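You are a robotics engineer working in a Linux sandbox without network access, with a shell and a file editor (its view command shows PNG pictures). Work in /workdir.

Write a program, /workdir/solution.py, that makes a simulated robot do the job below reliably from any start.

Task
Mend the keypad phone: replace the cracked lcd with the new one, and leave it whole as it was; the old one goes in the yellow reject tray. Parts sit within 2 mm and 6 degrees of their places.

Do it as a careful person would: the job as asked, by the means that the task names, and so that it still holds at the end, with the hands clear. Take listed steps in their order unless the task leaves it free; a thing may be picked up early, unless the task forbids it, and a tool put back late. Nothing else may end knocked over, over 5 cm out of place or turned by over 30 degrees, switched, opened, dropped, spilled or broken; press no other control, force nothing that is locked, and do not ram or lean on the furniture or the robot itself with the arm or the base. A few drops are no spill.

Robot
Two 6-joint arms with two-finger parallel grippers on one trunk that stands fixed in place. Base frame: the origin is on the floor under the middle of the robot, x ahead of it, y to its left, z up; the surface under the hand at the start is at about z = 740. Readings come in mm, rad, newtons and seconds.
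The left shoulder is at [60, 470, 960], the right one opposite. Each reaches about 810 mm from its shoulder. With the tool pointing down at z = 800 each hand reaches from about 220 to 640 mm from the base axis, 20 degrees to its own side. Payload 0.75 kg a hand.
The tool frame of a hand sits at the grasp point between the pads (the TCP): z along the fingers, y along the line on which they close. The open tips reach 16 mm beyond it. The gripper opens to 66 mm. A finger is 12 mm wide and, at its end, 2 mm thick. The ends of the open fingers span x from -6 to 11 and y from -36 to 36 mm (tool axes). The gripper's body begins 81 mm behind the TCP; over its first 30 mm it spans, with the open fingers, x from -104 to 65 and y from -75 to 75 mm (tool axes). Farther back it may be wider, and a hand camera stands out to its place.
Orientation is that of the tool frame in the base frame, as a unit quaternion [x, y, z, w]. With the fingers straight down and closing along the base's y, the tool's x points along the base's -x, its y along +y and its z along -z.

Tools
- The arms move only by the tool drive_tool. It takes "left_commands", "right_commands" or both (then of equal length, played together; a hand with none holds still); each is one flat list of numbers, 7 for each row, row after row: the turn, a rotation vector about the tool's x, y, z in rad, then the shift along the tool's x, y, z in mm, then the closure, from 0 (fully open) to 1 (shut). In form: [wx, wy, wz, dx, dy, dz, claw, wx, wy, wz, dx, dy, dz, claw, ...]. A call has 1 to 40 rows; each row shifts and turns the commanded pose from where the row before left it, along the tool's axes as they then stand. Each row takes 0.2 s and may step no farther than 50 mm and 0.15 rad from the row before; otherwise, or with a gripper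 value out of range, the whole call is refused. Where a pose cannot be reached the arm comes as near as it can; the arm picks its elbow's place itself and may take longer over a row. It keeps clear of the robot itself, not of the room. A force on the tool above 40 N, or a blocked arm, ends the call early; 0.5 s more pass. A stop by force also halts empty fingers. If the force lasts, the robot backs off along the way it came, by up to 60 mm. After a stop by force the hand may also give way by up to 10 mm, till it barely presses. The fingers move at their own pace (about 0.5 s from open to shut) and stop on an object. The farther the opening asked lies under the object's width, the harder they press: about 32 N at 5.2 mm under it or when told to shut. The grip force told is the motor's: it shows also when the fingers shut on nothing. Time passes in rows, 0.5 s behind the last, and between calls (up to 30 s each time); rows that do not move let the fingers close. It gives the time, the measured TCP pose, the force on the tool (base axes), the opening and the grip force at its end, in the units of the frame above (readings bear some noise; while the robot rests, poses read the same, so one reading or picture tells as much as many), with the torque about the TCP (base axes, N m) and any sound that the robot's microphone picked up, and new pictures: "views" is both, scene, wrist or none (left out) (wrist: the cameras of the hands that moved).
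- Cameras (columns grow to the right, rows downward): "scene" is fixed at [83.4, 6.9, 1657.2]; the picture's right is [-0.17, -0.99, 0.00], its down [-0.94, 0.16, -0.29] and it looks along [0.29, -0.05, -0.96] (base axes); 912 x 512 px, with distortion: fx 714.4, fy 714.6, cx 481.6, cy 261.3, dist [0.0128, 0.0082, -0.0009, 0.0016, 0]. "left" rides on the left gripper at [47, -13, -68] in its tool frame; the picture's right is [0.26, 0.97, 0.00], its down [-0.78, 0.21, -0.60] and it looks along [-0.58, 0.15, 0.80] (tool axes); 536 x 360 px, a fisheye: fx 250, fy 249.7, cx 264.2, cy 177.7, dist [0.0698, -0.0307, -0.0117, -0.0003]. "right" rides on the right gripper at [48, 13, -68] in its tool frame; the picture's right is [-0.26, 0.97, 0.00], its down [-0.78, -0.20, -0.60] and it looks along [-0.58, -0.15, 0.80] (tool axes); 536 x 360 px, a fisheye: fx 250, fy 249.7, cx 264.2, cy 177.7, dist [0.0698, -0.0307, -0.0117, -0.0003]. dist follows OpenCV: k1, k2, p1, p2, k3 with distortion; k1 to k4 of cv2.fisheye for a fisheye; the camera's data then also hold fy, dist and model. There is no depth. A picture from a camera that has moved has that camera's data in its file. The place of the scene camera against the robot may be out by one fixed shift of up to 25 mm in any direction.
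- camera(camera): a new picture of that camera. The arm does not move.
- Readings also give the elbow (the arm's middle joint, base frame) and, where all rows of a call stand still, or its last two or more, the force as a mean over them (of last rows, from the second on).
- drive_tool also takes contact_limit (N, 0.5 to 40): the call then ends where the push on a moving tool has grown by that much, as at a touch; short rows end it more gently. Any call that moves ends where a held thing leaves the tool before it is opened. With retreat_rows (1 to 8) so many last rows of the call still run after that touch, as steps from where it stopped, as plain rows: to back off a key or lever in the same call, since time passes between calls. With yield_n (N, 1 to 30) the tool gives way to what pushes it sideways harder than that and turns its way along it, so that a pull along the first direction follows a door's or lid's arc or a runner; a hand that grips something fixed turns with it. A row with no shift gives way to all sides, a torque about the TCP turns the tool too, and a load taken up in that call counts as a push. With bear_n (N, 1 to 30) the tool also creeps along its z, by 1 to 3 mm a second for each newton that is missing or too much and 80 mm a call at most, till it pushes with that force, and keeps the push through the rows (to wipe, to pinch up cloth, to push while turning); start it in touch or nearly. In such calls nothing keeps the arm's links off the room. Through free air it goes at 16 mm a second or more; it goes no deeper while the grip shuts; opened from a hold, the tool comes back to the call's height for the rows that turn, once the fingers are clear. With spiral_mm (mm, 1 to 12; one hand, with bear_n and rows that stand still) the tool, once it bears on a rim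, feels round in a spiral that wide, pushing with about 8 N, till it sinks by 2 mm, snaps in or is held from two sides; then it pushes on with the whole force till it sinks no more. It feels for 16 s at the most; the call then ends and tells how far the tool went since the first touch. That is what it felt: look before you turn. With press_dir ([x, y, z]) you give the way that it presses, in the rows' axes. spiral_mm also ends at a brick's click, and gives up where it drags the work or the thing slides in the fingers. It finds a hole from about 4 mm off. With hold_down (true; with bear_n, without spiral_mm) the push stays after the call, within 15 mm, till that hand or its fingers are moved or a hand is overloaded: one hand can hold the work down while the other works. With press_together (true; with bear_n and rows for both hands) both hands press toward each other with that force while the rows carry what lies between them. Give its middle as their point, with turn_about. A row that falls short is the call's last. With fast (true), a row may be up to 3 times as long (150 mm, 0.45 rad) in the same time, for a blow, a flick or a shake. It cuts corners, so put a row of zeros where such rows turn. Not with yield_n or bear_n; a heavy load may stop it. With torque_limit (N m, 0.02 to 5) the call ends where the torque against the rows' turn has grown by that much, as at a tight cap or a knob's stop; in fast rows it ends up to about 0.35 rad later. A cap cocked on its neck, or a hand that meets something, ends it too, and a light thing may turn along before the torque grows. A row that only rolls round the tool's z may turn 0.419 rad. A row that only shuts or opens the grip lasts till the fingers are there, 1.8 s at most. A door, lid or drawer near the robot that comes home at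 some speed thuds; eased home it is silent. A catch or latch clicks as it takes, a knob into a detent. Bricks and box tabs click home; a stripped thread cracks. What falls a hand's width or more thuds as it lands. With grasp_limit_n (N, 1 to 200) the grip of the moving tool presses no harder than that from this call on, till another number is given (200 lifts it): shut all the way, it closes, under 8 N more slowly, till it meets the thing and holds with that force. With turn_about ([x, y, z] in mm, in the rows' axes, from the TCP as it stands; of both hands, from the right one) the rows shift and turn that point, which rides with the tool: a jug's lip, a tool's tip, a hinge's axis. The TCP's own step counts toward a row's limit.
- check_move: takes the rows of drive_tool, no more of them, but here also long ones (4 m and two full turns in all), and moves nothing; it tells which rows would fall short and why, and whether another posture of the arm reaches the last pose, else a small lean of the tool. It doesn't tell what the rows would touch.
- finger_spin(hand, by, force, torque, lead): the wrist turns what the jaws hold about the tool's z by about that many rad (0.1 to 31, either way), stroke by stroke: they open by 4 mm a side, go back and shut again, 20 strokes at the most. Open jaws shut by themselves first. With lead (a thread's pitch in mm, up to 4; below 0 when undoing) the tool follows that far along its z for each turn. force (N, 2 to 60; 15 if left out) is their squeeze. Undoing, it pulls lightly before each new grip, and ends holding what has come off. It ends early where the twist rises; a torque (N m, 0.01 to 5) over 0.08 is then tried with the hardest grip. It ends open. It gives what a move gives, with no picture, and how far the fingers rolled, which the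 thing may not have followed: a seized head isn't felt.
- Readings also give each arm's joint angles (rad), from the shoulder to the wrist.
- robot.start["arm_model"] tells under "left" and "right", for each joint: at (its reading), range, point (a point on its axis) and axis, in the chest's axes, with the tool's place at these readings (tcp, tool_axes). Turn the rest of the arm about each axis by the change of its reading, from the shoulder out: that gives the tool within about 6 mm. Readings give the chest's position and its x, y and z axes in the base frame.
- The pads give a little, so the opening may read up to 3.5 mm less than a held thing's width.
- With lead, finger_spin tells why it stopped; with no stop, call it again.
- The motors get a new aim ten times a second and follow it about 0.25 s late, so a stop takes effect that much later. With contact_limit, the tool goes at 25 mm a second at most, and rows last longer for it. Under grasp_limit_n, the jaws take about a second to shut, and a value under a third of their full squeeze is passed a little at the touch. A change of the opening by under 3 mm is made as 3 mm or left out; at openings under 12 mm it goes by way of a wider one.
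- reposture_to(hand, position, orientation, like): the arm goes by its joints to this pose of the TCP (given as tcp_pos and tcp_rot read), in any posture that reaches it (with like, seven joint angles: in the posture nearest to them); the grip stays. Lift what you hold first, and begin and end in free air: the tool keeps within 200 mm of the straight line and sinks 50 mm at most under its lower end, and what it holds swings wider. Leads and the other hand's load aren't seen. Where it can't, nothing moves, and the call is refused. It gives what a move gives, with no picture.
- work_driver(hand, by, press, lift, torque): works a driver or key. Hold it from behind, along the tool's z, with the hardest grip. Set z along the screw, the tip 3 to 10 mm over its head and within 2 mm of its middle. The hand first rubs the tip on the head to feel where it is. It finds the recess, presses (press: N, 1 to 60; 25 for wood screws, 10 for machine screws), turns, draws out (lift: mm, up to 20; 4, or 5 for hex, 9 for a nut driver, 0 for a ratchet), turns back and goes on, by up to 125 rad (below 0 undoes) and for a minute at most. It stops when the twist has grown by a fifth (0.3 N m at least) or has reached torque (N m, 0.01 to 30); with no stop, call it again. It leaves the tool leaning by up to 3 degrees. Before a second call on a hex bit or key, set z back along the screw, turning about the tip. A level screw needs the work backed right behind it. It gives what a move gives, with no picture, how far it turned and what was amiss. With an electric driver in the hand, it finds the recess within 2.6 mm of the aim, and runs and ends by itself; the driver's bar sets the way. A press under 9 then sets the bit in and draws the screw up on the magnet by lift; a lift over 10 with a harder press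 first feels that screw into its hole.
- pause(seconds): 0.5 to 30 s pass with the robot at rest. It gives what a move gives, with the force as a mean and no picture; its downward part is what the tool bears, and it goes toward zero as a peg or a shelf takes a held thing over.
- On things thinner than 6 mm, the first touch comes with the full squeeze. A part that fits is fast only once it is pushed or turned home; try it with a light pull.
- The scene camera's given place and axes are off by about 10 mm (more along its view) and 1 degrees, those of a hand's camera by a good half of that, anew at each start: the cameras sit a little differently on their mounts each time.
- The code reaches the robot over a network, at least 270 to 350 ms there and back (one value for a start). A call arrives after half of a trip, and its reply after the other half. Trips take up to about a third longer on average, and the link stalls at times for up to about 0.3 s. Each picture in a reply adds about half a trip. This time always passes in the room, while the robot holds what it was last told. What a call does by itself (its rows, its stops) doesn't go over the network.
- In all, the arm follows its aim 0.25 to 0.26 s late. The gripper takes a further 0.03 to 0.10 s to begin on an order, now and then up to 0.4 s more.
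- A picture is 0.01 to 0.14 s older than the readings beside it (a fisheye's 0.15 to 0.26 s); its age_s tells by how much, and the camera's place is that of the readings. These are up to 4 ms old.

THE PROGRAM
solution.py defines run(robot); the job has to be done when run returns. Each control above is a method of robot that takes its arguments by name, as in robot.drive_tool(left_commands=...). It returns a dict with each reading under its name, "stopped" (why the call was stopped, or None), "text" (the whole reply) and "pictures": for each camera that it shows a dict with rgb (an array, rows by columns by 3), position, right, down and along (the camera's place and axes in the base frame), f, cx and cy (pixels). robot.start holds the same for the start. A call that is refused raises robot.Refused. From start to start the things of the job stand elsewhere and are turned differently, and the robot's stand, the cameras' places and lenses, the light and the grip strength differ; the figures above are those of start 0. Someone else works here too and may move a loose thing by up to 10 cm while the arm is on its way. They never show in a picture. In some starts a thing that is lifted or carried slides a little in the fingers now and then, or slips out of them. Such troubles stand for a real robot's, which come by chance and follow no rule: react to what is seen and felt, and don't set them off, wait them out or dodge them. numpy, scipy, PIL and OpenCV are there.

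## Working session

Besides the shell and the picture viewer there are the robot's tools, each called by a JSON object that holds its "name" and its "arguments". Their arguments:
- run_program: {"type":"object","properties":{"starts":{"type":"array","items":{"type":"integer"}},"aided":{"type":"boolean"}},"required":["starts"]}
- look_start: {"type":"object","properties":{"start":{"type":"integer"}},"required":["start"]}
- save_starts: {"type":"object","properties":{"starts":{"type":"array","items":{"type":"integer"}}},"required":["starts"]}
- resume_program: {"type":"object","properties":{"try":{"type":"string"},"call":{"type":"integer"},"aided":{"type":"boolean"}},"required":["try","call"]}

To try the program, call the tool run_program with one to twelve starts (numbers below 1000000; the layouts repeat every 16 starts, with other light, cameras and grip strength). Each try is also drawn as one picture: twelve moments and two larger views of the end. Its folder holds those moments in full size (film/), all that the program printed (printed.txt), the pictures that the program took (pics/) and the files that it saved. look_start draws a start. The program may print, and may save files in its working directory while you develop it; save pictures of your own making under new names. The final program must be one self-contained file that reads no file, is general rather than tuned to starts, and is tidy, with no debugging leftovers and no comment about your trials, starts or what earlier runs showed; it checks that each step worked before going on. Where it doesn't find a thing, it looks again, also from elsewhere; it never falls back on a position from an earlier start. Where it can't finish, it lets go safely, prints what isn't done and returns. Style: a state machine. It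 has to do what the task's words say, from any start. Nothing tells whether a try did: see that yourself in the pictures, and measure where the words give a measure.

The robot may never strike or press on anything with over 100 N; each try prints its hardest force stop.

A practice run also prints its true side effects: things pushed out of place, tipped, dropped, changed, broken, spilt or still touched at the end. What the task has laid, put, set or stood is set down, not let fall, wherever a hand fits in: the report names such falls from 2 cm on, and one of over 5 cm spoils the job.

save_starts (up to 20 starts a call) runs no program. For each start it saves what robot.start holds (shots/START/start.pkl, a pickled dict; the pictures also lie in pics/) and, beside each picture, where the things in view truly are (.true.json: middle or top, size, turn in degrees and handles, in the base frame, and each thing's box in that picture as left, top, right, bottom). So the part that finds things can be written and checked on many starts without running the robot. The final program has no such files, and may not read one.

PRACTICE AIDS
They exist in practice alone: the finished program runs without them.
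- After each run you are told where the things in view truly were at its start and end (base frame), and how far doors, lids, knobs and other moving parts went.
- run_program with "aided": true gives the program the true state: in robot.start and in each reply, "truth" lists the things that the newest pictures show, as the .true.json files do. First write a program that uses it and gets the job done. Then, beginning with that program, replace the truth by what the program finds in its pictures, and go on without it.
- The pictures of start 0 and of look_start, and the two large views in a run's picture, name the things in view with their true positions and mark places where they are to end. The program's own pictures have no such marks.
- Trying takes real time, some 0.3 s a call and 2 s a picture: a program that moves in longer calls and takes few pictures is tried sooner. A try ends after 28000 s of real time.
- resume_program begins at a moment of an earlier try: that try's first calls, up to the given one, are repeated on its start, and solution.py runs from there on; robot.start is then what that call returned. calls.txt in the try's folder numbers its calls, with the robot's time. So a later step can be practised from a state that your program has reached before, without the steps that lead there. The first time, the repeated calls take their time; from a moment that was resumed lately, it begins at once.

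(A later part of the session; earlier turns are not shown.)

View /workdir/runs/052_start122/film.png

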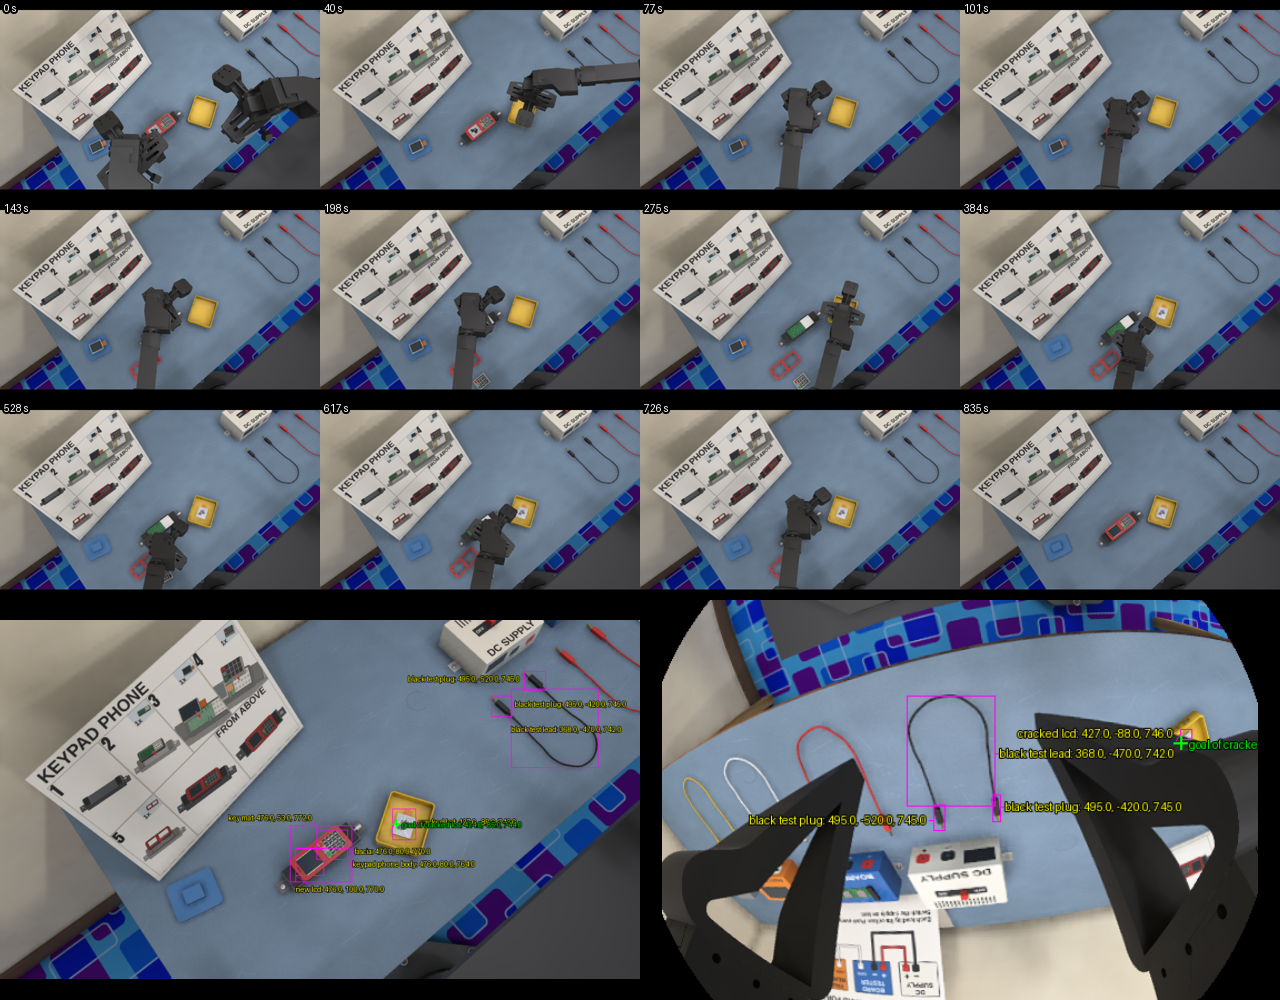

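```bash
cd /workdir && sed -n 860,1270p solution.py
```

```text
    def steer(self, goal, gain, slack, rise, stride=1.2):
        """One small step: up or down by so much, and sideways toward a pose that is more than the slack away."""
        miss = gap(goal, self.pose)
        off = np.hypot(*miss[3:5])
        sideways = unit(miss[3:5]) * np.clip(gain * (off - slack), 0.0, stride)
        self.drive([moved(self.command, np.r_[miss[:3] * (0.3, 0.3, 0.7), sideways, rise])], still=1)

    def load(self):
        """How hard something holds the hand up (N)."""
        return self.wrench[5] - self.weight

    def touch_down(self, most):
        """Go on down till something bears the hand; tell whether it did within so many mm."""
        lowest = self.pose[2, 3] - most
        for _ in range(int(most) + 8):
            if self.load() > 5.0:
                return True
            if self.pose[2, 3] < lowest:
                break
            self.drive([raised(self.command, -1.5)], still=1)
        return False

    def slackened(self, share):
        """The command that holds the hand where it is, with this share of the shoulder's friction turned round."""
        jacobian = self.kinematics(self.angles)[1]
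        return moved(self.pose, self.trail + jacobian[:, 1] * share * SHOULDER_PLAY * np.sign(jacobian[5, 1]))

    def ease(self):
        """Stop pressing on things."""
        for share in (0.15, 0.35, 0.55):
            self.drive([self.slackened(share)], still=1)
            if self.load() < 1.0:
                return

    def lift(self, height, speed=8.0):
        """Straight up. The shoulder has to turn round first, or the wrist would swing the fingers aside."""
        start = self.slackened(1.0)
        self.drive([start, raised(start, height)], still=1, speed=speed)

    def let_go(self, back_off=0.0):
        """Open without dragging the part, and rise off it."""
        part, self.part = self.part, None
        part.pose = self.pose @ self.hold
        self.ease()
        self.set_opening(min(self.grasp.handle(part).width + 11.0, FULL_OPENING))
        if back_off:
            self.drive([self.command @ shift(z=-back_off)], still=1, speed=10.0)
        self.lift(20.0)

    def look(self):
        self.drive([], still=1, views='wrist')
        self.picture = Picture(self.reply['pictures'][self.side], self.pose @ self.mount)
        return self.picture

    def masked(self, picture):
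        """The hand's newest picture, without its fingers and what they hold."""
        for hull in finger_hulls(self.opening):
            picture.hide(apply(self.pose, hull))
        if self.part:
            picture.hide(apply(self.pose @ self.hold, self.part.hull()))
            picture.hide(apply(self.pose @ self.hold, self.part.model.edges.point[::4]))
        return picture

    def calibrate(self):
        """Find how the camera sits on the hand, from the outline of the fingers."""
        views = []
        for width in (42.0, FULL_OPENING):
            self.set_opening(width)
            self.drive([], still=1, views='wrist')
            views.append((Picture(self.reply['pictures'][self.side], np.eye(4)), finger_edges(self.opening)))
        fit = fit_mount(views, self.mount)
        self.mount = inverse(fit.pose)
        return fit


def fit_mount(views, given):
    """The tool's pose in the camera's frame."""
    guess = inverse(given)
    starts = best_guesses(*views[-1], spread_around(np.eye(4), 17.0, 1.0, depths=np.arange(-28, 29, 4.0)) @ guess)
    fits = [refine(views, s, np.array([0.5, 0.5, 0.5, 20, 20, 20]), prior=guess) for s in starts]
    return max(fits, key=lambda fit: fit.count)


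class Grasp:
    """A way to hold things: with which hand, by how many degrees turned, how far leaning, and how far off the middle.

    With a tilt below 0 the hand leans to the side of its camera.
    """

    def __init__(self, hand, flip, tilt, off=(0.0, 0.0, 0.0)):
        self.hand, self.flip, self.tilt = hand, flip, tilt
        self.tool = turn('z', flip) @ shift(*off) @ DOWN @ turn('y', tilt) @ shift(*-TIP)

    def handle(self, part):
        if self.flip % 180:
            return part.ends
        return part.flange if part.flange and part.model is part.back else part.sides

    def upright(self):
        return Grasp(self.hand, self.flip, 0)

    def on(self, place, depth=0.0):
        """The tool's pose with the fingers' lowest corners so far under the top of a thing at this place."""
        return place @ shift(z=TIP_WIDTH / 2 * abs(np.sin(np.radians(self.tilt))) - depth) @ self.tool

    def cost(self, places, margin=10.0):
        """How awkward the grasp is at one or many places; infinite where the arm does not reach."""
        tools = np.asarray(places) @ self.tool
        stretch, roll = self.hand.strain(tools)
        cost = abs(self.tilt) + np.abs(roll) / 8.0 + np.interp(stretch, (500.0, 568.0, 668.0), (0.0, 7.0, 67.0))
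        return np.where((stretch < REACH - margin) & (np.abs(roll) < MOST_ROLL - margin)
                        & (trunk_room(tools) > margin), cost, np.inf)


# ------------------------------------------------------ looking, picking, placing

STANDS = (shift(z=-70.0), shift(50.0, 0.0, -120.0), shift(25.0, 0.0, -50.0), shift(-15.0, 45.0, -120.0),
          shift(-15.0, -45.0, -120.0))    # tool poses for looking at a thing, from the pose that grasps it
CLOSE, ROUGH, WIDE = (4.0, 3.0, 2.0), (9.0, 8.0, 8.0), (25.0, 10.0, 8.0)   # doubt in mm, degrees and mm of depth
CARRY_HEIGHT = TABLE + 36.0 + 28.0        # of a carried part's underside; the phone's top is 36 mm up
PHONE, HOLDER = (114.0, 50.0), (200.0, 56.0)
LOW = 14.0                                # parts cross the holder's edge no higher than this over their seats
TURN_OVER = (26, -78)                     # the hand's tilt before and after it turns a part over
LEVEL_HAND = 64.0                         # height of the TCP at which a nearly level hand clears what is under it
FOLDED = 348.0                            # least distance from shoulder to wrist for a nearly level hand
UNDER_HAND = grid(np.arange(-230.0, -50.0, 15.0), np.arange(-75.0, 76.0, 15.0))   # what it covers, from the part
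LOOKOUTS = ((330.0, 130.0, 960.0, -20.0), (290.0, 130.0, 960.0, 5.0), (330.0, 290.0, 920.0, -10.0),
            (330.0, 60.0, 880.0, -15.0), (260.0, 160.0, 880.0, 0.0))


class Bench:
    """The hands and the things, with the skills that the job is made of."""

    def __init__(self, robot):
        self.robot = robot
        self.hands = [Hand(robot, side) for side in ('left', 'right')]
        self.grasps = [Grasp(hand, flip, tilt)
                       for hand in self.hands for flip in (0, 180) for tilt in range(0, -25, -4)]
        self.things = self.fascia, self.mat, self.cracked, self.new, self.tray = new_things()
        self.phone = self.board = None

    # -- moving about

    def aside(self, hand, x, y, z, tilt=0.0):
        """Take a hand to a pose on its own side."""
        goal = shift(x, y * np.sign(hand.shoulder[1]), z) @ DOWN @ turn('y', tilt)
        if np.linalg.norm(gap(goal, hand.pose)[3:]) > 30.0:
            hand.fly(goal, CARRY_HEIGHT + 40.0)

    def rest(self, hand):
        self.aside(hand, 230.0, 430.0, 1030.0)

    def make_way(self, hand):
        for other in self.hands:
            if other is not hand:
                self.rest(other)

    def off_phone(self):
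        """The step from over the phone to beside its holder, on the robot's side."""
        across = levelled(self.phone)[:3, 1]
        return -60.0 * np.sign(across[0]) * across

    def obstacles(self, part):
        """Pose, footprint and height of everything known but the part."""
        board = [] if self.board is None else [(self.board, self.new.footprint, self.new.top - self.new.height - TABLE)]
        return [(self.phone, HOLDER, self.fascia.top - TABLE)] + board + [
            (t.pose, t.footprint, np.clip(t.pose[2, 3] - TABLE, t.height, 22.0))
            for t in self.things if t is not part and t.pose is not None and apart(t.pose, self.phone) > 40.0]

    def carry(self, hand, place):
        """Take the held part to above a place, over as few things as may be; tell the tool's pose there."""
        part, start, end = hand.part, hand.pose[:3, 3], place[:3, 3]

        def passed_over(lane):
            corners = [start, (lane, *start[1:]), (lane, *end[1:]), end]
            legs = [np.linspace(a, b, 2 + int(np.linalg.norm(np.subtract(a, b)) / 4.0))
                    for a, b in zip(corners, corners[1:])]
            return sum(0.5 + sum(height * within(np.vstack(legs), at, size, part.width / 2 + 12.0)
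                                 for at, size, height in self.obstacles(part)))

        goal = place @ inverse(hand.hold)
        lanes = min(start[0], end[0]) - np.arange(0.0, 100.0, 10.0)
        lane = min(np.maximum(lanes, NEAREST + 20.0), key=passed_over)
        hand.fly(goal, goal[2, 3] + CARRY_HEIGHT - apply(place, part.hull())[:, 2].min(), lane)
        return goal

    # -- looking

    def overviews(self):
        """Pictures of the whole table: from the scene camera, then from the hands."""
        for hand in self.hands:
            self.rest(hand)
        yield Picture(self.robot.camera(camera='scene')['pictures']['scene'])
        for hand in self.hands:
            hand.set_opening(16.0)
        for lookout in LOOKOUTS:
            for hand in self.hands:
                self.make_way(hand)
                self.aside(hand, *lookout)
                yield hand.masked(hand.look())

    def candidates(self, thing, picture, centre, radius, leans=LEVEL):
        """The fits of a thing round a point, leaving out its pictures on the leaflet, and things that look like it."""
        surface, ring = Surface(picture), thing.rim(max(12.0, 45.0 - thing.width / 2))
        known = [t for t in (self.phone, thing.pose) if t is not None]
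        white = [(self.phone, PHONE)] + [(t.pose, t.footprint) for t in self.things
                                         if t is not thing and t.pose is not None and t.model is t.back]

        def may_be(model, place):
            if model is thing.back and any(within(picture.in_line(place, at[2, 3]), at, size, 0.0)
                                           for at, size in white):
                return False
            return any(apart(place, t) < 60.0 for t in known) or not surface.is_paper(apply(levelled(place), ring))

        fits = [fit for model in thing.looks
                for fit in model.search(picture, centre, radius, leans, partial(may_be, model))]
        for twin in self.things:
            if fits and twin is not thing and twin.front is thing.front and twin.pose is not None:
                nearest = min(fits, key=lambda fit: apart(fit.pose, twin.pose)).pose
                if apart(nearest, twin.pose) < min(70.0, np.inf if thing.pose is None else apart(nearest, thing.pose)):
                    return [fit for fit in fits if apart(fit.pose, nearest) > 20.0]
        return fits

    def survey(self, *things):
        """Find roughly where those of the things are whose place is not known."""
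        missing = [thing for thing in things if thing.pose is None]
        for picture in self.overviews() if missing else ():
            for thing in missing:
                fits = self.candidates(thing, picture, (420.0, 0.0, thing.top), 450.0)
                if not fits and self.phone is not None:
                    fits = self.candidates(thing, picture, (*self.phone[:2, 3], thing.top), 200.0, LEANING)
                if fits:
                    best = max(fits, key=lambda fit: fit.merit)
                    thing.pose = lying(*picture.in_line(best.pose, thing.top), yaw_of(best.pose))
                    thing.model = best.model
            missing = [thing for thing in missing if thing.pose is None]
            if not missing:
                return
        if missing:
            raise Mishap('the %s was not found' % missing[0].name)

    def sight(self, thing, hand, doubt=CLOSE):
        """Look at a thing and put its pose right; tell how far off it was (infinite if it does not show)."""
        picture, before = hand.masked(hand.look()), thing.pose
        best = thing.model.locate(picture, before, *doubt)
        for leans, enough in ((LEVEL, 0.9 * len(thing.looks)), (LEANING, 0.7)):
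            if not best.sound or (doubt is not CLOSE and best.share < enough):
                for fit in self.candidates(thing, picture, before[:3, 3], 150.0, leans):
                    if abs(fit.pose[2, 3] - TABLE - 20.0) < 40.0 and (not best.sound or fit.merit > 1.07 * best.merit):
                        best = fit
        if not best.sound:
            return np.inf
        thing.pose, thing.model = best.pose, best.model
        if thing is self.tray and abs(wrapped(yaw_of(thing.pose) - yaw_of(before))) > 90.0:
            thing.pose = thing.pose @ turn('z', 180.0)
        return np.abs(apply(thing.pose, thing.hull()) - apply(before, thing.hull())).max()

    def view(self, thing, grasp=None):
        """Bring an empty hand over a thing and find it well, if need be from other stands; tell the hand."""
        self.survey(thing)
        grasp = grasp or min(self.grasps, key=lambda g: g.cost(levelled(thing.pose), -60.0))
        hand, stand = grasp.hand, 0
        self.make_way(hand)
        for _ in range(9):
            goal = hand.leaned(grasp.on(levelled(thing.pose)) @ STANDS[stand])
            goal = raised(shift(x=max(-trunk_room(goal), 0.0)) @ goal, max(TABLE + 62.0 - goal[2, 3], 0.0))
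            hand.fly(raised(goal, 20.0), CARRY_HEIGHT + 30.0)
            if hand.opening < FULL_OPENING - 4.0:
                hand.set_opening(FULL_OPENING)
            hand.land(goal)
            off = self.sight(thing, hand, ROUGH)
            if off < 20.0 or (np.isfinite(off) and np.isinf(grasp.cost(levelled(thing.pose), -20.0))):
                return hand
            stand += int(np.isinf(off))
            if stand == len(STANDS):
                break
        thing.pose = None if thing.home is None or self.phone is None else self.phone @ thing.home
        raise Mishap('the %s is not where it was' % thing.name)

    def approach(self, part, later):
        """View a part with the grasp that is handiest there and later on; tell it, or None if none will do."""
        self.survey(part)
        for margin in (4.0, 4.0, -20.0, 0.0):
            grasp = min(self.grasps, key=lambda g: g.cost(part.to_grasp(), margin) + later(g))
            if np.isfinite(grasp.cost(part.to_grasp(), margin) + later(grasp)):
                self.view(part, grasp)
                if lean_of(part.pose) > STEEP:
                    self.rescue(part)
                    raise Mishap('the %s leaned on something' % part.name)
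                if np.isfinite(grasp.cost(part.pose, 0.0)):
                    return grasp
        if part.home is None and np.isinf([g.cost(part.pose, 8.0) for g in self.grasps]).all():
            self.rescue(part)
            raise Mishap('the %s lay where it was hard to reach' % part.name)
        return None

    def check_hold(self, hand):
        """Look how the part sits in the fingers."""
        fit = hand.part.model.locate(hand.look(), hand.pose @ hand.hold, 4.0, 1.0, 2.0, (2, 8, 2, 5, 1, 3))
        if not fit.sound:
            raise Mishap('the %s sits badly in the fingers' % hand.part.name)
        hand.hold = inverse(hand.pose) @ fit.pose

    # -- picking

    def straddle(self, part, grasp):
        """Lower the open fingers on either side of a part, to the depth for its grasp."""
        hand, handle = grasp.hand, grasp.handle(part)
        hand.set_opening(handle.spread)
        hand.land(raised(grasp.on(part.pose), 13.0))
        if self.sight(part, hand) > 12.0:
            raise Mishap('the %s has moved' % part.name)
        depth, leeway = np.mean(handle.depths) + hand.deeper, np.ptp(handle.depths) / 2
        for _ in range(5):
            hand.land(raised(grasp.on(part.pose, depth), 9.0))
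            if apart(grasp.on(part.pose, depth), hand.pose) > 2.5:
                continue
            for _ in range(3):
                free = hand.sink(grasp.on(part.pose, depth))
                if self.sight(part, hand) > 6.0:
                    raise Mishap('the %s has moved' % part.name)
                miss = apply(inverse(part.pose) @ hand.pose, TIP) - apply(grasp.on(np.eye(4), depth), TIP)
                if miss[2] < leeway or not free:
                    break
            grounded = not free and part.model is part.back
            if (np.abs(miss) < (3.0, 2.2, leeway + 1.8 * grounded)).all():
                if grounded:
                    hand.ease()
                return
            hand.lift(14.0)
        raise Mishap('the fingers did not get round the %s' % part.name)

    def take(self, part, grasp):
        """Shut the fingers on a part that the hand is over, and lift it."""
        hand, handle = grasp.hand, grasp.handle(part)
        for _ in range(4):
            self.straddle(part, grasp)
            if part.seat is None:
                part.seat, part.grasp = part.pose, grasp
            hand.set_opening(0.0)
            if -3.8 < hand.opening - handle.width < 0.3:
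                break
            hand.deeper = np.clip(hand.deeper + (0.6 if hand.opening < handle.width else -0.6), -1.8, 1.8)
            hand.set_opening(handle.spread)
            hand.lift(16.0)
        else:
            raise Mishap('the fingers did not close on the %s alone' % part.name)
        hand.part, hand.hold, hand.grasp = part, inverse(hand.pose) @ part.pose, grasp
        start = hand.pose[2, 3]
        hand.lift(18.0)
        if hand.pose[2, 3] < start + 6.0:
            hand.travel(raised(hand.command, 12.0))
        if hand.pose[2, 3] < start + 6.0:
            hand.let_go()
            raise Mishap('the %s does not come off' % part.name)
        part.home, part.misses, part.drags = None, 0, 0
        if part.model is not part.back and lean_of(part.pose) < STEEP:
            part.show(part.front)

    def rescue(self, part):
        """Pinch a part that leans or is hard to reach in whatever way suits, and lay it down on the free table."""
        def awkwardness(grasp):
            slant = lean_of(grasp.on(part.pose) @ DOWN)
            cost = min(grasp.cost(part.pose, 10.0), grasp.cost(part.pose, -10.0) + 40.0)
            return cost + (slant ** 2 + (grasp.tilt - 15.0) ** 2) / 20.0 if slant < 45.0 else np.inf

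        grasp = min((Grasp(hand, flip, tilt) for hand in self.hands
                     for flip in range(0, 360, 90) for tilt in range(-48, 49, 4)), key=awkwardness)
        if np.isinf(awkwardness(grasp)):
            part.pose = None
            raise Mishap('the %s seems to lie out of reach' % part.name)
        hand = self.view(part, grasp.upright())
        if np.isfinite(awkwardness(grasp)):
            self.take(part, grasp)
            hand.grasp = grasp.upright()
            self.set_down(hand, self.free_spots(part, part.pose))

    def is_hemmed_in(self, part, picture):
        """Whether a loose part lies where the fingers don't get at its sides."""
        if part.home is not None or part.drags > 3:
            return False
        on_table = part.pose[2, 3] < TABLE + part.height + 6.0 and not any(
            within(part.pose[:3, 3], other.pose, other.footprint, 8.0)
            for other in (self.fascia, self.mat) if other is not part and other.pose is not None)
        if part.misses >= 2:
            return on_table or lean_of(part.pose) > 8.0
        return on_table and part.drags < 2 and Surface(picture).covered(apply(part.pose, part.finger_room(15.0))) > 2

    def draw_clear(self, part, grasp):
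        """Put the shut fingers on a part, and draw it over the table to where it lies flat and free."""
        hand, start = grasp.hand, with_height(levelled(part.pose), TABLE + part.height)
        surface = Surface(hand.picture)
        hand.picture.hide(apply(part.pose, np.r_[part.hull(), part.model.edges.point[::4]]))

        def in_the_way(step):
            end = shift(*step) @ start
            return (sum(surface.covered(apply(start, part.foot()) + share * step) for share in (0.2, 0.4, 0.7, 1.0))
                    + 3 * surface.covered(apply(end, part.finger_room(30.0))) + grasp.cost(end, 0.0) / 4
                    + 0.1 * np.linalg.norm(step) - 40.0 * unit(step) @ part.pose[:3, 2])

        step = min((apply(turn('z', angle), (length, 0.0, 0.0))
                    for angle in range(0, 360, 15) for length in (25.0, 40.0, 60.0, 85.0)), key=in_the_way)
        touch = grasp.on(levelled(part.pose))
        hand.set_opening(0.0)
        hand.land(raised(touch, 22.0))
        hand.sink(raised(touch, 4.0))
        hand.touch_down(14.0)
        goal = shift(*step) @ touch
        for _ in range(40):
            if apart(goal, hand.pose) < 3.0 or hand.pose[2, 3] < grasp.on(start, 12.0)[2, 3]:
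```

```bash
cd /workdir && sed -n 1270,1647p solution.py
```

```text
            if apart(goal, hand.pose) < 3.0 or hand.pose[2, 3] < grasp.on(start, 12.0)[2, 3]:
                break
            load = hand.load()
            hand.steer(goal, 1.0, 0.0, np.clip(0.4 * (load - 7.0), -2.5, 1.0), 4.0 if load > 3.0 else 1.0)
        part.pose = with_height(levelled(hand.pose @ inverse(grasp.tool)), TABLE + part.height)
        hand.lift(25.0)

    def pick(self, part, grasp):
        """Grasp a part that the hand is over, and lift it clear."""
        hand = grasp.hand
        if self.is_hemmed_in(part, hand.picture):
            part.misses, part.drags = 0, part.drags + 1
            self.draw_clear(part, grasp)
            raise Mishap('the %s was hemmed in and had to be drawn clear' % part.name)
        part.misses += 1
        self.take(part, grasp)
        if part is self.new and self.board is None:
            self.board = part.pose
        if within(part.pose[:3, 3], self.phone, HOLDER, 0.0):
            hand.glide(self.off_phone(), max(hand.pose[2, 3], grasp.on(part.pose)[2, 3] + LOW - 4.0))
        self.check_hold(hand)

    def fetch(self, part, later):
        """Pick a part up with a grasp whose later cost is finite; tell the hand.

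        Where none of those reaches the part, it is first set down where one can take it over.
        """
        onward = [g for g in self.grasps if np.isfinite(later(g))]
        if not onward:
            raise Stuck('the place for the %s is out of reach' % part.name)
        for _ in range(3):
            grasp = self.approach(part, later)
            if grasp:
                self.pick(part, grasp)
                return grasp.hand
            spots = self.free_spots(part, shift(self.phone[0, 3] - 85.0, 0.0))
            self.park(part, spots[np.any([np.isfinite(g.cost(spots, 14.0)) for g in onward], axis=0)])
        raise Mishap('the %s does not come within reach' % part.name)

    # -- placing

    def free_spots(self, part, near, yaws=(0.0, -50.0, 50.0), right=-250.0):
        """Poses on the table, no farther off than the phone, that keep clear of all things known; the best first."""
        points = grid(np.arange(self.phone[0, 3], NEAREST, -8.0), self.phone[1, 3] + np.arange(right, 251.0, 10.0),
                      TABLE + part.height)
        spots, costs = [], []
        for yaw in yaws:
            spots.append(np.tile(turn('z', yaw_of(self.phone) + yaw), (len(points), 1, 1)))
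            spots[-1][:, :3, 3] = points
            costs.append(np.hypot(*(points - near[:3, 3]).T[:2]) + 6.0 * (abs(yaw) % 180.0))
        spots = np.concatenate(spots)[np.argsort(np.concatenate(costs))]
        room = apply_each(spots, part.room())
        free, tight = (~np.any([within(room, place, size, margin).any(1) for place, size, _ in self.obstacles(part)], 0)
                       for margin in (9.0, -3.0))
        return np.concatenate([spots[free], spots[tight & ~free]])

    def park(self, part, spots):
        """Move a part to the first of these spots that will do."""
        grasp = self.approach(part, lambda g: np.min(g.cost(spots, 14.0), initial=np.inf))
        if not grasp:
            raise Stuck('there is no room within reach for the %s' % part.name)
        self.pick(part, grasp)
        self.set_down(grasp.hand, spots)

    def set_down(self, hand, spots):
        """Put the held part on the first of these spots that the hand reaches and that shows bare."""
        part, surface = hand.part, Surface(hand.masked(hand.picture))
        spots = spots[np.isfinite(hand.grasp.cost(spots, 14.0))]
        if not len(spots):
            raise Stuck('there is no free spot for the %s' % part.name)
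        spot = min(spots[:400], key=lambda s: max(surface.covered(apply(s, part.room())), 3))
        held = hand.pose @ hand.hold
        if lean_of(held) < 8.0:
            place = pose((turn('z', yaw_of(spot) - yaw_of(held)) @ held)[:3, :3], spot[:3, 3])
        else:
            place = hand.grasp.on(spot) @ hand.hold
            place = raised(place, TABLE - apply(place, part.hull())[:, 2].min())
        self.lower(hand, self.carry(hand, place))

    def lower(self, hand, goal):
        """Bring the held part down till it is borne, and let go."""
        part = hand.part
        hand.land(raised(goal, 14.0))
        hand.sink(raised(goal, 5.0))
        if not hand.touch_down(16.0):
            raise Mishap('nothing bears the %s' % part.name)
        self.release(hand)

    def release(self, hand):
        """Let go, and see where the part lies."""
        part = hand.part
        hand.let_go()
        if np.isinf(self.sight(part, hand)):
            self.view(part, hand.grasp)

    def headroom(self, part, spots):
        """For each spot, the height of what lies under a nearly level hand there; infinite on unknown ground."""
        under = apply_each(spots, UNDER_HAND)
        heights = np.max([h * within(under, at, size, 5.0).any(1) for at, size, h in self.obstacles(part)], 0)
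        known = (under[..., 0] > NEAREST - 56.0) & (under[..., 0] < self.phone[0, 3] + 90.0)
        return np.where(known.all(1), heights, np.inf)

    def turning_spots(self, part):
        """The hand that has the most room for turning a part over, and the spots for that, the best first."""
        spots = self.free_spots(part, part.pose, (0.0, 180.0, -20.0, 20.0, 160.0, 200.0), -400.0)
        heights, costs = self.headroom(part, spots), []
        for hand in self.hands:
            start, end = (Grasp(hand, 0, tilt) for tilt in TURN_OVER)
            stretch, roll = hand.strain(spots @ end.tool)
            able = (stretch > FOLDED) & (np.abs(roll * np.sign(hand.shoulder[1]) + 65.0) < 50.0)
            costs.append(np.where(able & np.isfinite(start.cost(spots, 20.0)), heights, np.inf))
        hand, cost = min(zip(self.hands, costs), key=lambda c: (c[1].min(initial=np.inf), c[0].strain(part.pose)[0]))
        return hand, spots[np.argsort(cost, kind='stable')[:np.isfinite(cost).sum()]]

    def turn_over(self, part):
        """Lay a part that lies on its face where there is room, raise it past upright by one end, and let it tip."""
        hand, spots = self.turning_spots(part)
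        self.fetch(part, lambda g: g.cost(spots[:1] @ turn('z', g.flip), 14.0).min(initial=np.inf)
                   if g.hand is hand else np.inf)
        grasp = hand.grasp.upright()
        self.set_down(hand, spots @ turn('z', grasp.flip))
        self.view(part, grasp)
        if part.model is not part.back:
            return
        start, end = (Grasp(hand, grasp.flip, tilt, (16.0, 0.0, -1.2)) for tilt in TURN_OVER)
        spot = with_height(levelled(part.pose), TABLE)
        height = min(self.headroom(part, (spot @ turn('z', grasp.flip))[None])[0], self.fascia.top - TABLE)
        self.take(part, start)
        goal = with_height(end.on(spot), TABLE + height + LEVEL_HAND)
        hand.travel(with_height(hand.pose, goal[2, 3] + 20.0), raised(goal, 44.0))
        hand.land(raised(goal, 20.0))
        hand.sink(goal)
        hand.let_go(back_off=45.0)
        part.has_fallen(spot @ turn('z', 180.0))
        hand.travel(raised(hand.pose, 30.0), raised(grasp.on(spot), 110.0))

    def settle_in(self, hand, goal):
        """Slide the held part to its seat under a light load."""
        for _ in range(12):
            miss, load = gap(goal, hand.pose), hand.load()
            if hand.snapped or miss[5] > 1.0 or (load > 2.0 and np.hypot(*miss[3:5]) < 0.5):
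                return
            hand.steer(goal, 1.0, 0.0, np.clip(0.35 * (load - 3.5), -1.0, 0.6))

    def press(self, hand, goal, push, stride):
        """Press ever harder at a pose; tell whether something snapped in or bore the full push."""
        for _ in range(30):
            if hand.snapped or hand.load() > push:
                return True
            if hand.pose[2, 3] < goal[2, 3] - 3.0:
                break
            hand.steer(goal, 0.8, 0.3, -stride)
        return False

    def put_in(self, hand):
        """Put the held part in its seat, pressing as hard as the grip allows; tell whether it got there."""
        part = hand.part
        beside = raised(self.carry(hand, shift(*self.off_phone()) @ part.seat), LOW)
        hand.land(beside)
        hand.glide(-self.off_phone(), beside[2, 3] + 3.0)
        for _ in range(3):
            self.check_hold(hand)
            goal = part.seat @ inverse(hand.hold)
            hand.snapped = False
            hand.land(raised(goal, 12.0))
            hand.sink(raised(goal, 3.0))
            self.settle_in(hand, goal)
            pressed = self.press(hand, goal, min(part.push, 0.7 * hand.grip), 2.0 if part.snaps else 1.0)
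            self.check_hold(hand)
            part.pose = hand.pose @ hand.hold
            if hand.snapped or (pressed and part.is_seated(1.5, 1.8)):
                self.release(hand)
                return True
            hand.lift(16.0)
        return False

    def press_home(self, part, hand):
        """Press on the middle of a part that lies in its seat, with the shut fingers; tell whether it is home."""
        touch = hand.grasp.on(part.pose @ shift(-2.0))
        hand.set_opening(0.0)
        hand.land(raised(touch, 12.0))
        hand.sink(raised(touch, 2.5))
        pressed = self.press(hand, touch, part.push, 2.5)
        hand.ease()
        hand.lift(20.0)
        hand.set_opening(part.sides.spread)
        return np.isfinite(self.sight(part, hand)) and (hand.snapped or (pressed and part.is_seated(0.4)))

    def lies_in_tray(self, part, picture):
        """Whether the tray shows all round a part."""
        yellow, in_view = self.tray.model.patches[0].shows(picture, apply(part.pose, part.rim(5.0))[None])
        return yellow.sum() > 0.7 * max(in_view.sum(), 10) and part.pose[2, 3] < self.tray.pose[2, 3]


# -------------------------------------------------------------------- the job

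MOST_VISITS = 16
TRAY_YAWS = np.arange(0.0, 360.0, 15.0)


class State(Enum):
    PREPARE = 'get the hands ready'
    FIND = 'find the phone, the new LCD and the tray'
    FASCIA_OFF = 'take the fascia off'
    MAT_OFF = 'take the key mat off'
    NOTE_SEAT = 'see where the LCD sits'
    REJECT_LCD = 'put the cracked LCD in the tray'
    FIT_LCD = 'fit the new LCD'
    FIT_MAT = 'fit the key mat'
    FIT_FASCIA = 'fit the fascia'
    DONE = 'done'


class Job(Bench):
    """One method for each state; it does that step and tells the next state."""

    def prepare(self):
        for hand in self.hands:
            hand.anchor()
            if hand.calibrate().share < 0.6:
                self.aside(hand, *LOOKOUTS[1])
                raise Mishap('the fingers do not show well')
        return State.FIND

    def find(self):
        self.survey(self.fascia, self.new, self.tray)
        for thing in (self.tray, self.new, self.fascia):
            self.view(thing)
        self.phone = self.fascia.pose
        for part in (self.mat, self.cracked):
            part.pose = self.phone @ part.home
        self.cracked.show(fitted_lcd_model())
        return State.FASCIA_OFF

    def put_aside(self, part):
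        """Park a part on the side of the nearer hand, leaving the middle free for passing things over."""
        self.survey(part)
        grasp = part.grasp or min(self.grasps, key=lambda g: g.cost(part.pose, -20.0))
        spots = self.free_spots(part, shift(self.phone[0, 3] - 70.0, np.sign(grasp.hand.shoulder[1]) * 190.0))
        self.park(part, spots[np.isfinite(grasp.cost(spots, 14.0))])

    def fascia_off(self):
        self.put_aside(self.fascia)
        return State.MAT_OFF

    def mat_off(self):
        self.put_aside(self.mat)
        return State.NOTE_SEAT if self.new.seat is None else State.FIT_LCD

    def note_seat(self):
        """Read the cracked LCD's pose in the grasp that will fit the new one, best one that reaches both."""
        grasp = (self.approach(self.cracked, lambda g: g.cost(self.new.pose) / 2)
                 or self.approach(self.cracked, lambda g: 0.0))
        if not grasp:
            raise Stuck('the phone is out of reach')
        self.straddle(self.cracked, grasp)
        self.cracked.seat = self.new.seat = self.cracked.pose
        self.new.grasp = grasp
        grasp.hand.lift(20.0)
        return State.REJECT_LCD

    def tray_places(self):
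        floor = self.tray.pose @ shift(z=4.0 + self.cracked.height - self.tray.height)
        return np.array([floor @ turn('z', yaw) @ shift(-4.0) for yaw in TRAY_YAWS])

    def carry_to_tray(self, hand):
        """Take the held part over the tray, wherever that is by now; tell the tool's pose that sets it down there.

        The tray stands level, so the lean that it seems to have is the camera's, and is allowed for.
        """
        def tool_at(index):
            return hand.leaned(self.tray_places()[index] @ inverse(hand.hold))

        for _ in range(4):
            costs = hand.grasp.cost(self.tray_places(), -40.0) + 10.0 * np.abs(np.sin(np.radians(TRAY_YAWS)))
            if np.isinf(costs.min()):
                break
            self.carry(hand, tool_at(costs.argmin()) @ hand.hold)
            off = self.sight(self.tray, hand, WIDE)
            if np.isinf(off):
                hand.travel(hand.leaned(raised(hand.pose, 90.0)))
                if np.isinf(self.sight(self.tray, hand, WIDE)):
                    self.tray.pose = None
                    break
            elif off < 8.0:
                goal = tool_at(costs.argmin())
                return shift(*(hand.pose[2, 3] - goal[2, 3]) * self.tray.pose[:2, 2]) @ goal
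        raise Mishap('the tray is not where it was')

    def reject_lcd(self):
        part = self.cracked
        self.survey(part, self.tray)
        if apart(part.pose, self.tray.pose) < 75.0 and self.lies_in_tray(part, self.view(part).picture):
            return State.FIT_LCD
        places = self.tray_places()
        hand = self.fetch(part, lambda g: g.cost(places, -20.0).min())
        goal = self.carry_to_tray(hand)
        part.model, part.looks = part.faces[-1], part.faces
        self.lower(hand, goal)
        if not self.lies_in_tray(part, hand.picture):
            raise Mishap('the cracked LCD is not in the tray')
        return State.FIT_LCD

    def fit(self, part):
        """Put a part into the phone; tell whether it went home."""
        if part.back in part.looks:
            self.view(part)
        if part.model is part.back:
            self.turn_over(part)
            raise Mishap('the %s lay on its face' % part.name)
        hand = self.fetch(part, lambda g: 0.0 if g is part.grasp else np.inf)
        home = part.model is part.front and self.put_in(hand) and part.is_seated(2.2)
        if home and part.snaps and not hand.snapped:
            home = self.press_home(part, hand)
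        if home and (hand.snapped or part.is_seated(1.5)):
            return True
        print('The %s did not go home.' % part.name)
        self.recover()
        return False

    def fit_lcd(self):
        return State.FIT_MAT if self.fit(self.new) else State.FIT_LCD

    def fit_mat(self):
        return State.FIT_FASCIA if self.fit(self.mat) else State.FIT_MAT

    def fit_fascia(self):
        """If it does not go home, what lies under it is fitted anew."""
        return State.DONE if self.fit(self.fascia) else State.FASCIA_OFF

    def recover(self):
        """Get the hands free of what they touch, and set down what they hold."""
        for hand in self.hands:
            if hand.adrift:
                hand.anchor()
            if lean_of(hand.pose @ DOWN) > 60.0:
                hand.travel(raised(hand.pose @ turn('y', -TURN_OVER[1]), 50.0))
            elif hand.pose[2, 3] < CARRY_HEIGHT + 10.0:
                hand.lift(25.0)
            if hand.part:
                hand.part.pose = None
                hand.look()
                self.set_down(hand, self.free_spots(hand.part, shift(self.phone[0, 3] - 70.0, hand.pose[1, 3])))

    def withdraw(self):
        """Leave nothing in the hands, and take them clear."""
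        for hand in self.hands:
            hand.calls = 0
        for _ in range(4):
            with suppress(Mishap, Stuck, self.robot.Refused):
                self.recover()
                break
        for hand in self.hands:
            with suppress(Mishap, Stuck, self.robot.Refused):
                if hand.part and hand.touch_down(120.0):
                    hand.let_go()
                self.rest(hand)


def run(robot):
    job, state, visits, shaken = Job(robot), State.PREPARE, Counter(), False
    while state is not State.DONE and visits[state] < MOST_VISITS:
        visits[state] += 1
        try:
            if shaken:
                job.recover()
                shaken = False
            state = getattr(job, state.name.lower())()
        except (Mishap, robot.Refused) as mishap:
            print('While trying to %s: %s.' % (state.value, mishap))
            shaken = True
        except Stuck as stuck:
            print('Cannot %s: %s.' % (state.value, stuck))
            break
    job.withdraw()
    steps = list(State)
    left = [step.value for step in steps[steps.index(state):-1]]
    print('Not done: %s.' % '; '.join(left) if left else 'The phone is mended.')
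```

```bash
cd /workdir && for r in runs/051_* runs/052_*; do echo "$r: slips=$(grep -c 'slipped out' $r/printed.txt) miss=$(grep -c 'did not get round' $r/printed.txt) home=$(grep -c 'did not go home' $r/printed.txt) drag=$(grep -c 'hemmed in' $r/printed.txt) moved=$(grep -c 'has moved' $r/printed.txt) $(tail -1 $r/printed.txt)"; done; cmp solution.py dev/lib.py && echo plain
```

```text
runs/051_start105: slips=0 miss=0 home=0 drag=0 moved=0 The phone is mended.
runs/051_start106: slips=0 miss=0 home=0 drag=0 moved=0 The phone is mended.
runs/051_start107: slips=0 miss=0 home=0 drag=0 moved=0 The phone is mended.
runs/051_start108: slips=2 miss=0 home=0 drag=1 moved=0 The phone is mended.
runs/051_start109: slips=0 miss=0 home=0 drag=0 moved=0 The phone is mended.
runs/051_start110: slips=0 miss=2 home=0 drag=0 moved=0 The phone is mended.
runs/051_start111: slips=1 miss=0 home=0 drag=0 moved=0 The phone is mended.
runs/051_start112: slips=1 miss=0 home=1 drag=0 moved=0 The phone is mended.
runs/051_start113: slips=1 miss=0 home=0 drag=0 moved=0 The phone is mended.
runs/051_start114: slips=0 miss=0 home=0 drag=0 moved=0 The phone is mended.
runs/051_start115: slips=1 miss=0 home=0 drag=1 moved=0 The phone is mended.
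runs/051_start116: slips=0 miss=0 home=0 drag=0 moved=0 The phone is mended.
runs/052_start117: slips=0 miss=1 home=0 drag=1 moved=1 The phone is mended.
runs/052_start118: slips=0 miss=0 home=0 drag=0 moved=0 The phone is mended.
runs/052_start119: slips=1 miss=0 home=0 drag=0 moved=0 The phone is mended.
runs/052_start120: slips=0 miss=0 home=0 drag=0 moved=0 The phone is mended.
runs/052_start121: slips=0 miss=0 home=0 drag=0 moved=0 The phone is mended.
runs/052_start122: slips=1 miss=2 home=0 drag=3 moved=0 The phone is mended.
runs/052_start123: slips=0 miss=0 home=0 drag=0 moved=0 The phone is mended.
runs/052_start124: slips=0 miss=0 home=0 drag=0 moved=0 The phone is mended.
runs/052_start125: slips=1 miss=0 home=0 drag=0 moved=0 The phone is mended.
runs/052_start126: slips=3 miss=0 home=0 drag=0 moved=0 The phone is mended.
runs/052_start127: slips=0 miss=0 home=0 drag=0 moved=0 The phone is mended.
runs/052_start128: slips=0 miss=0 home=0 drag=0 moved=1 The phone is mended.
plain
```

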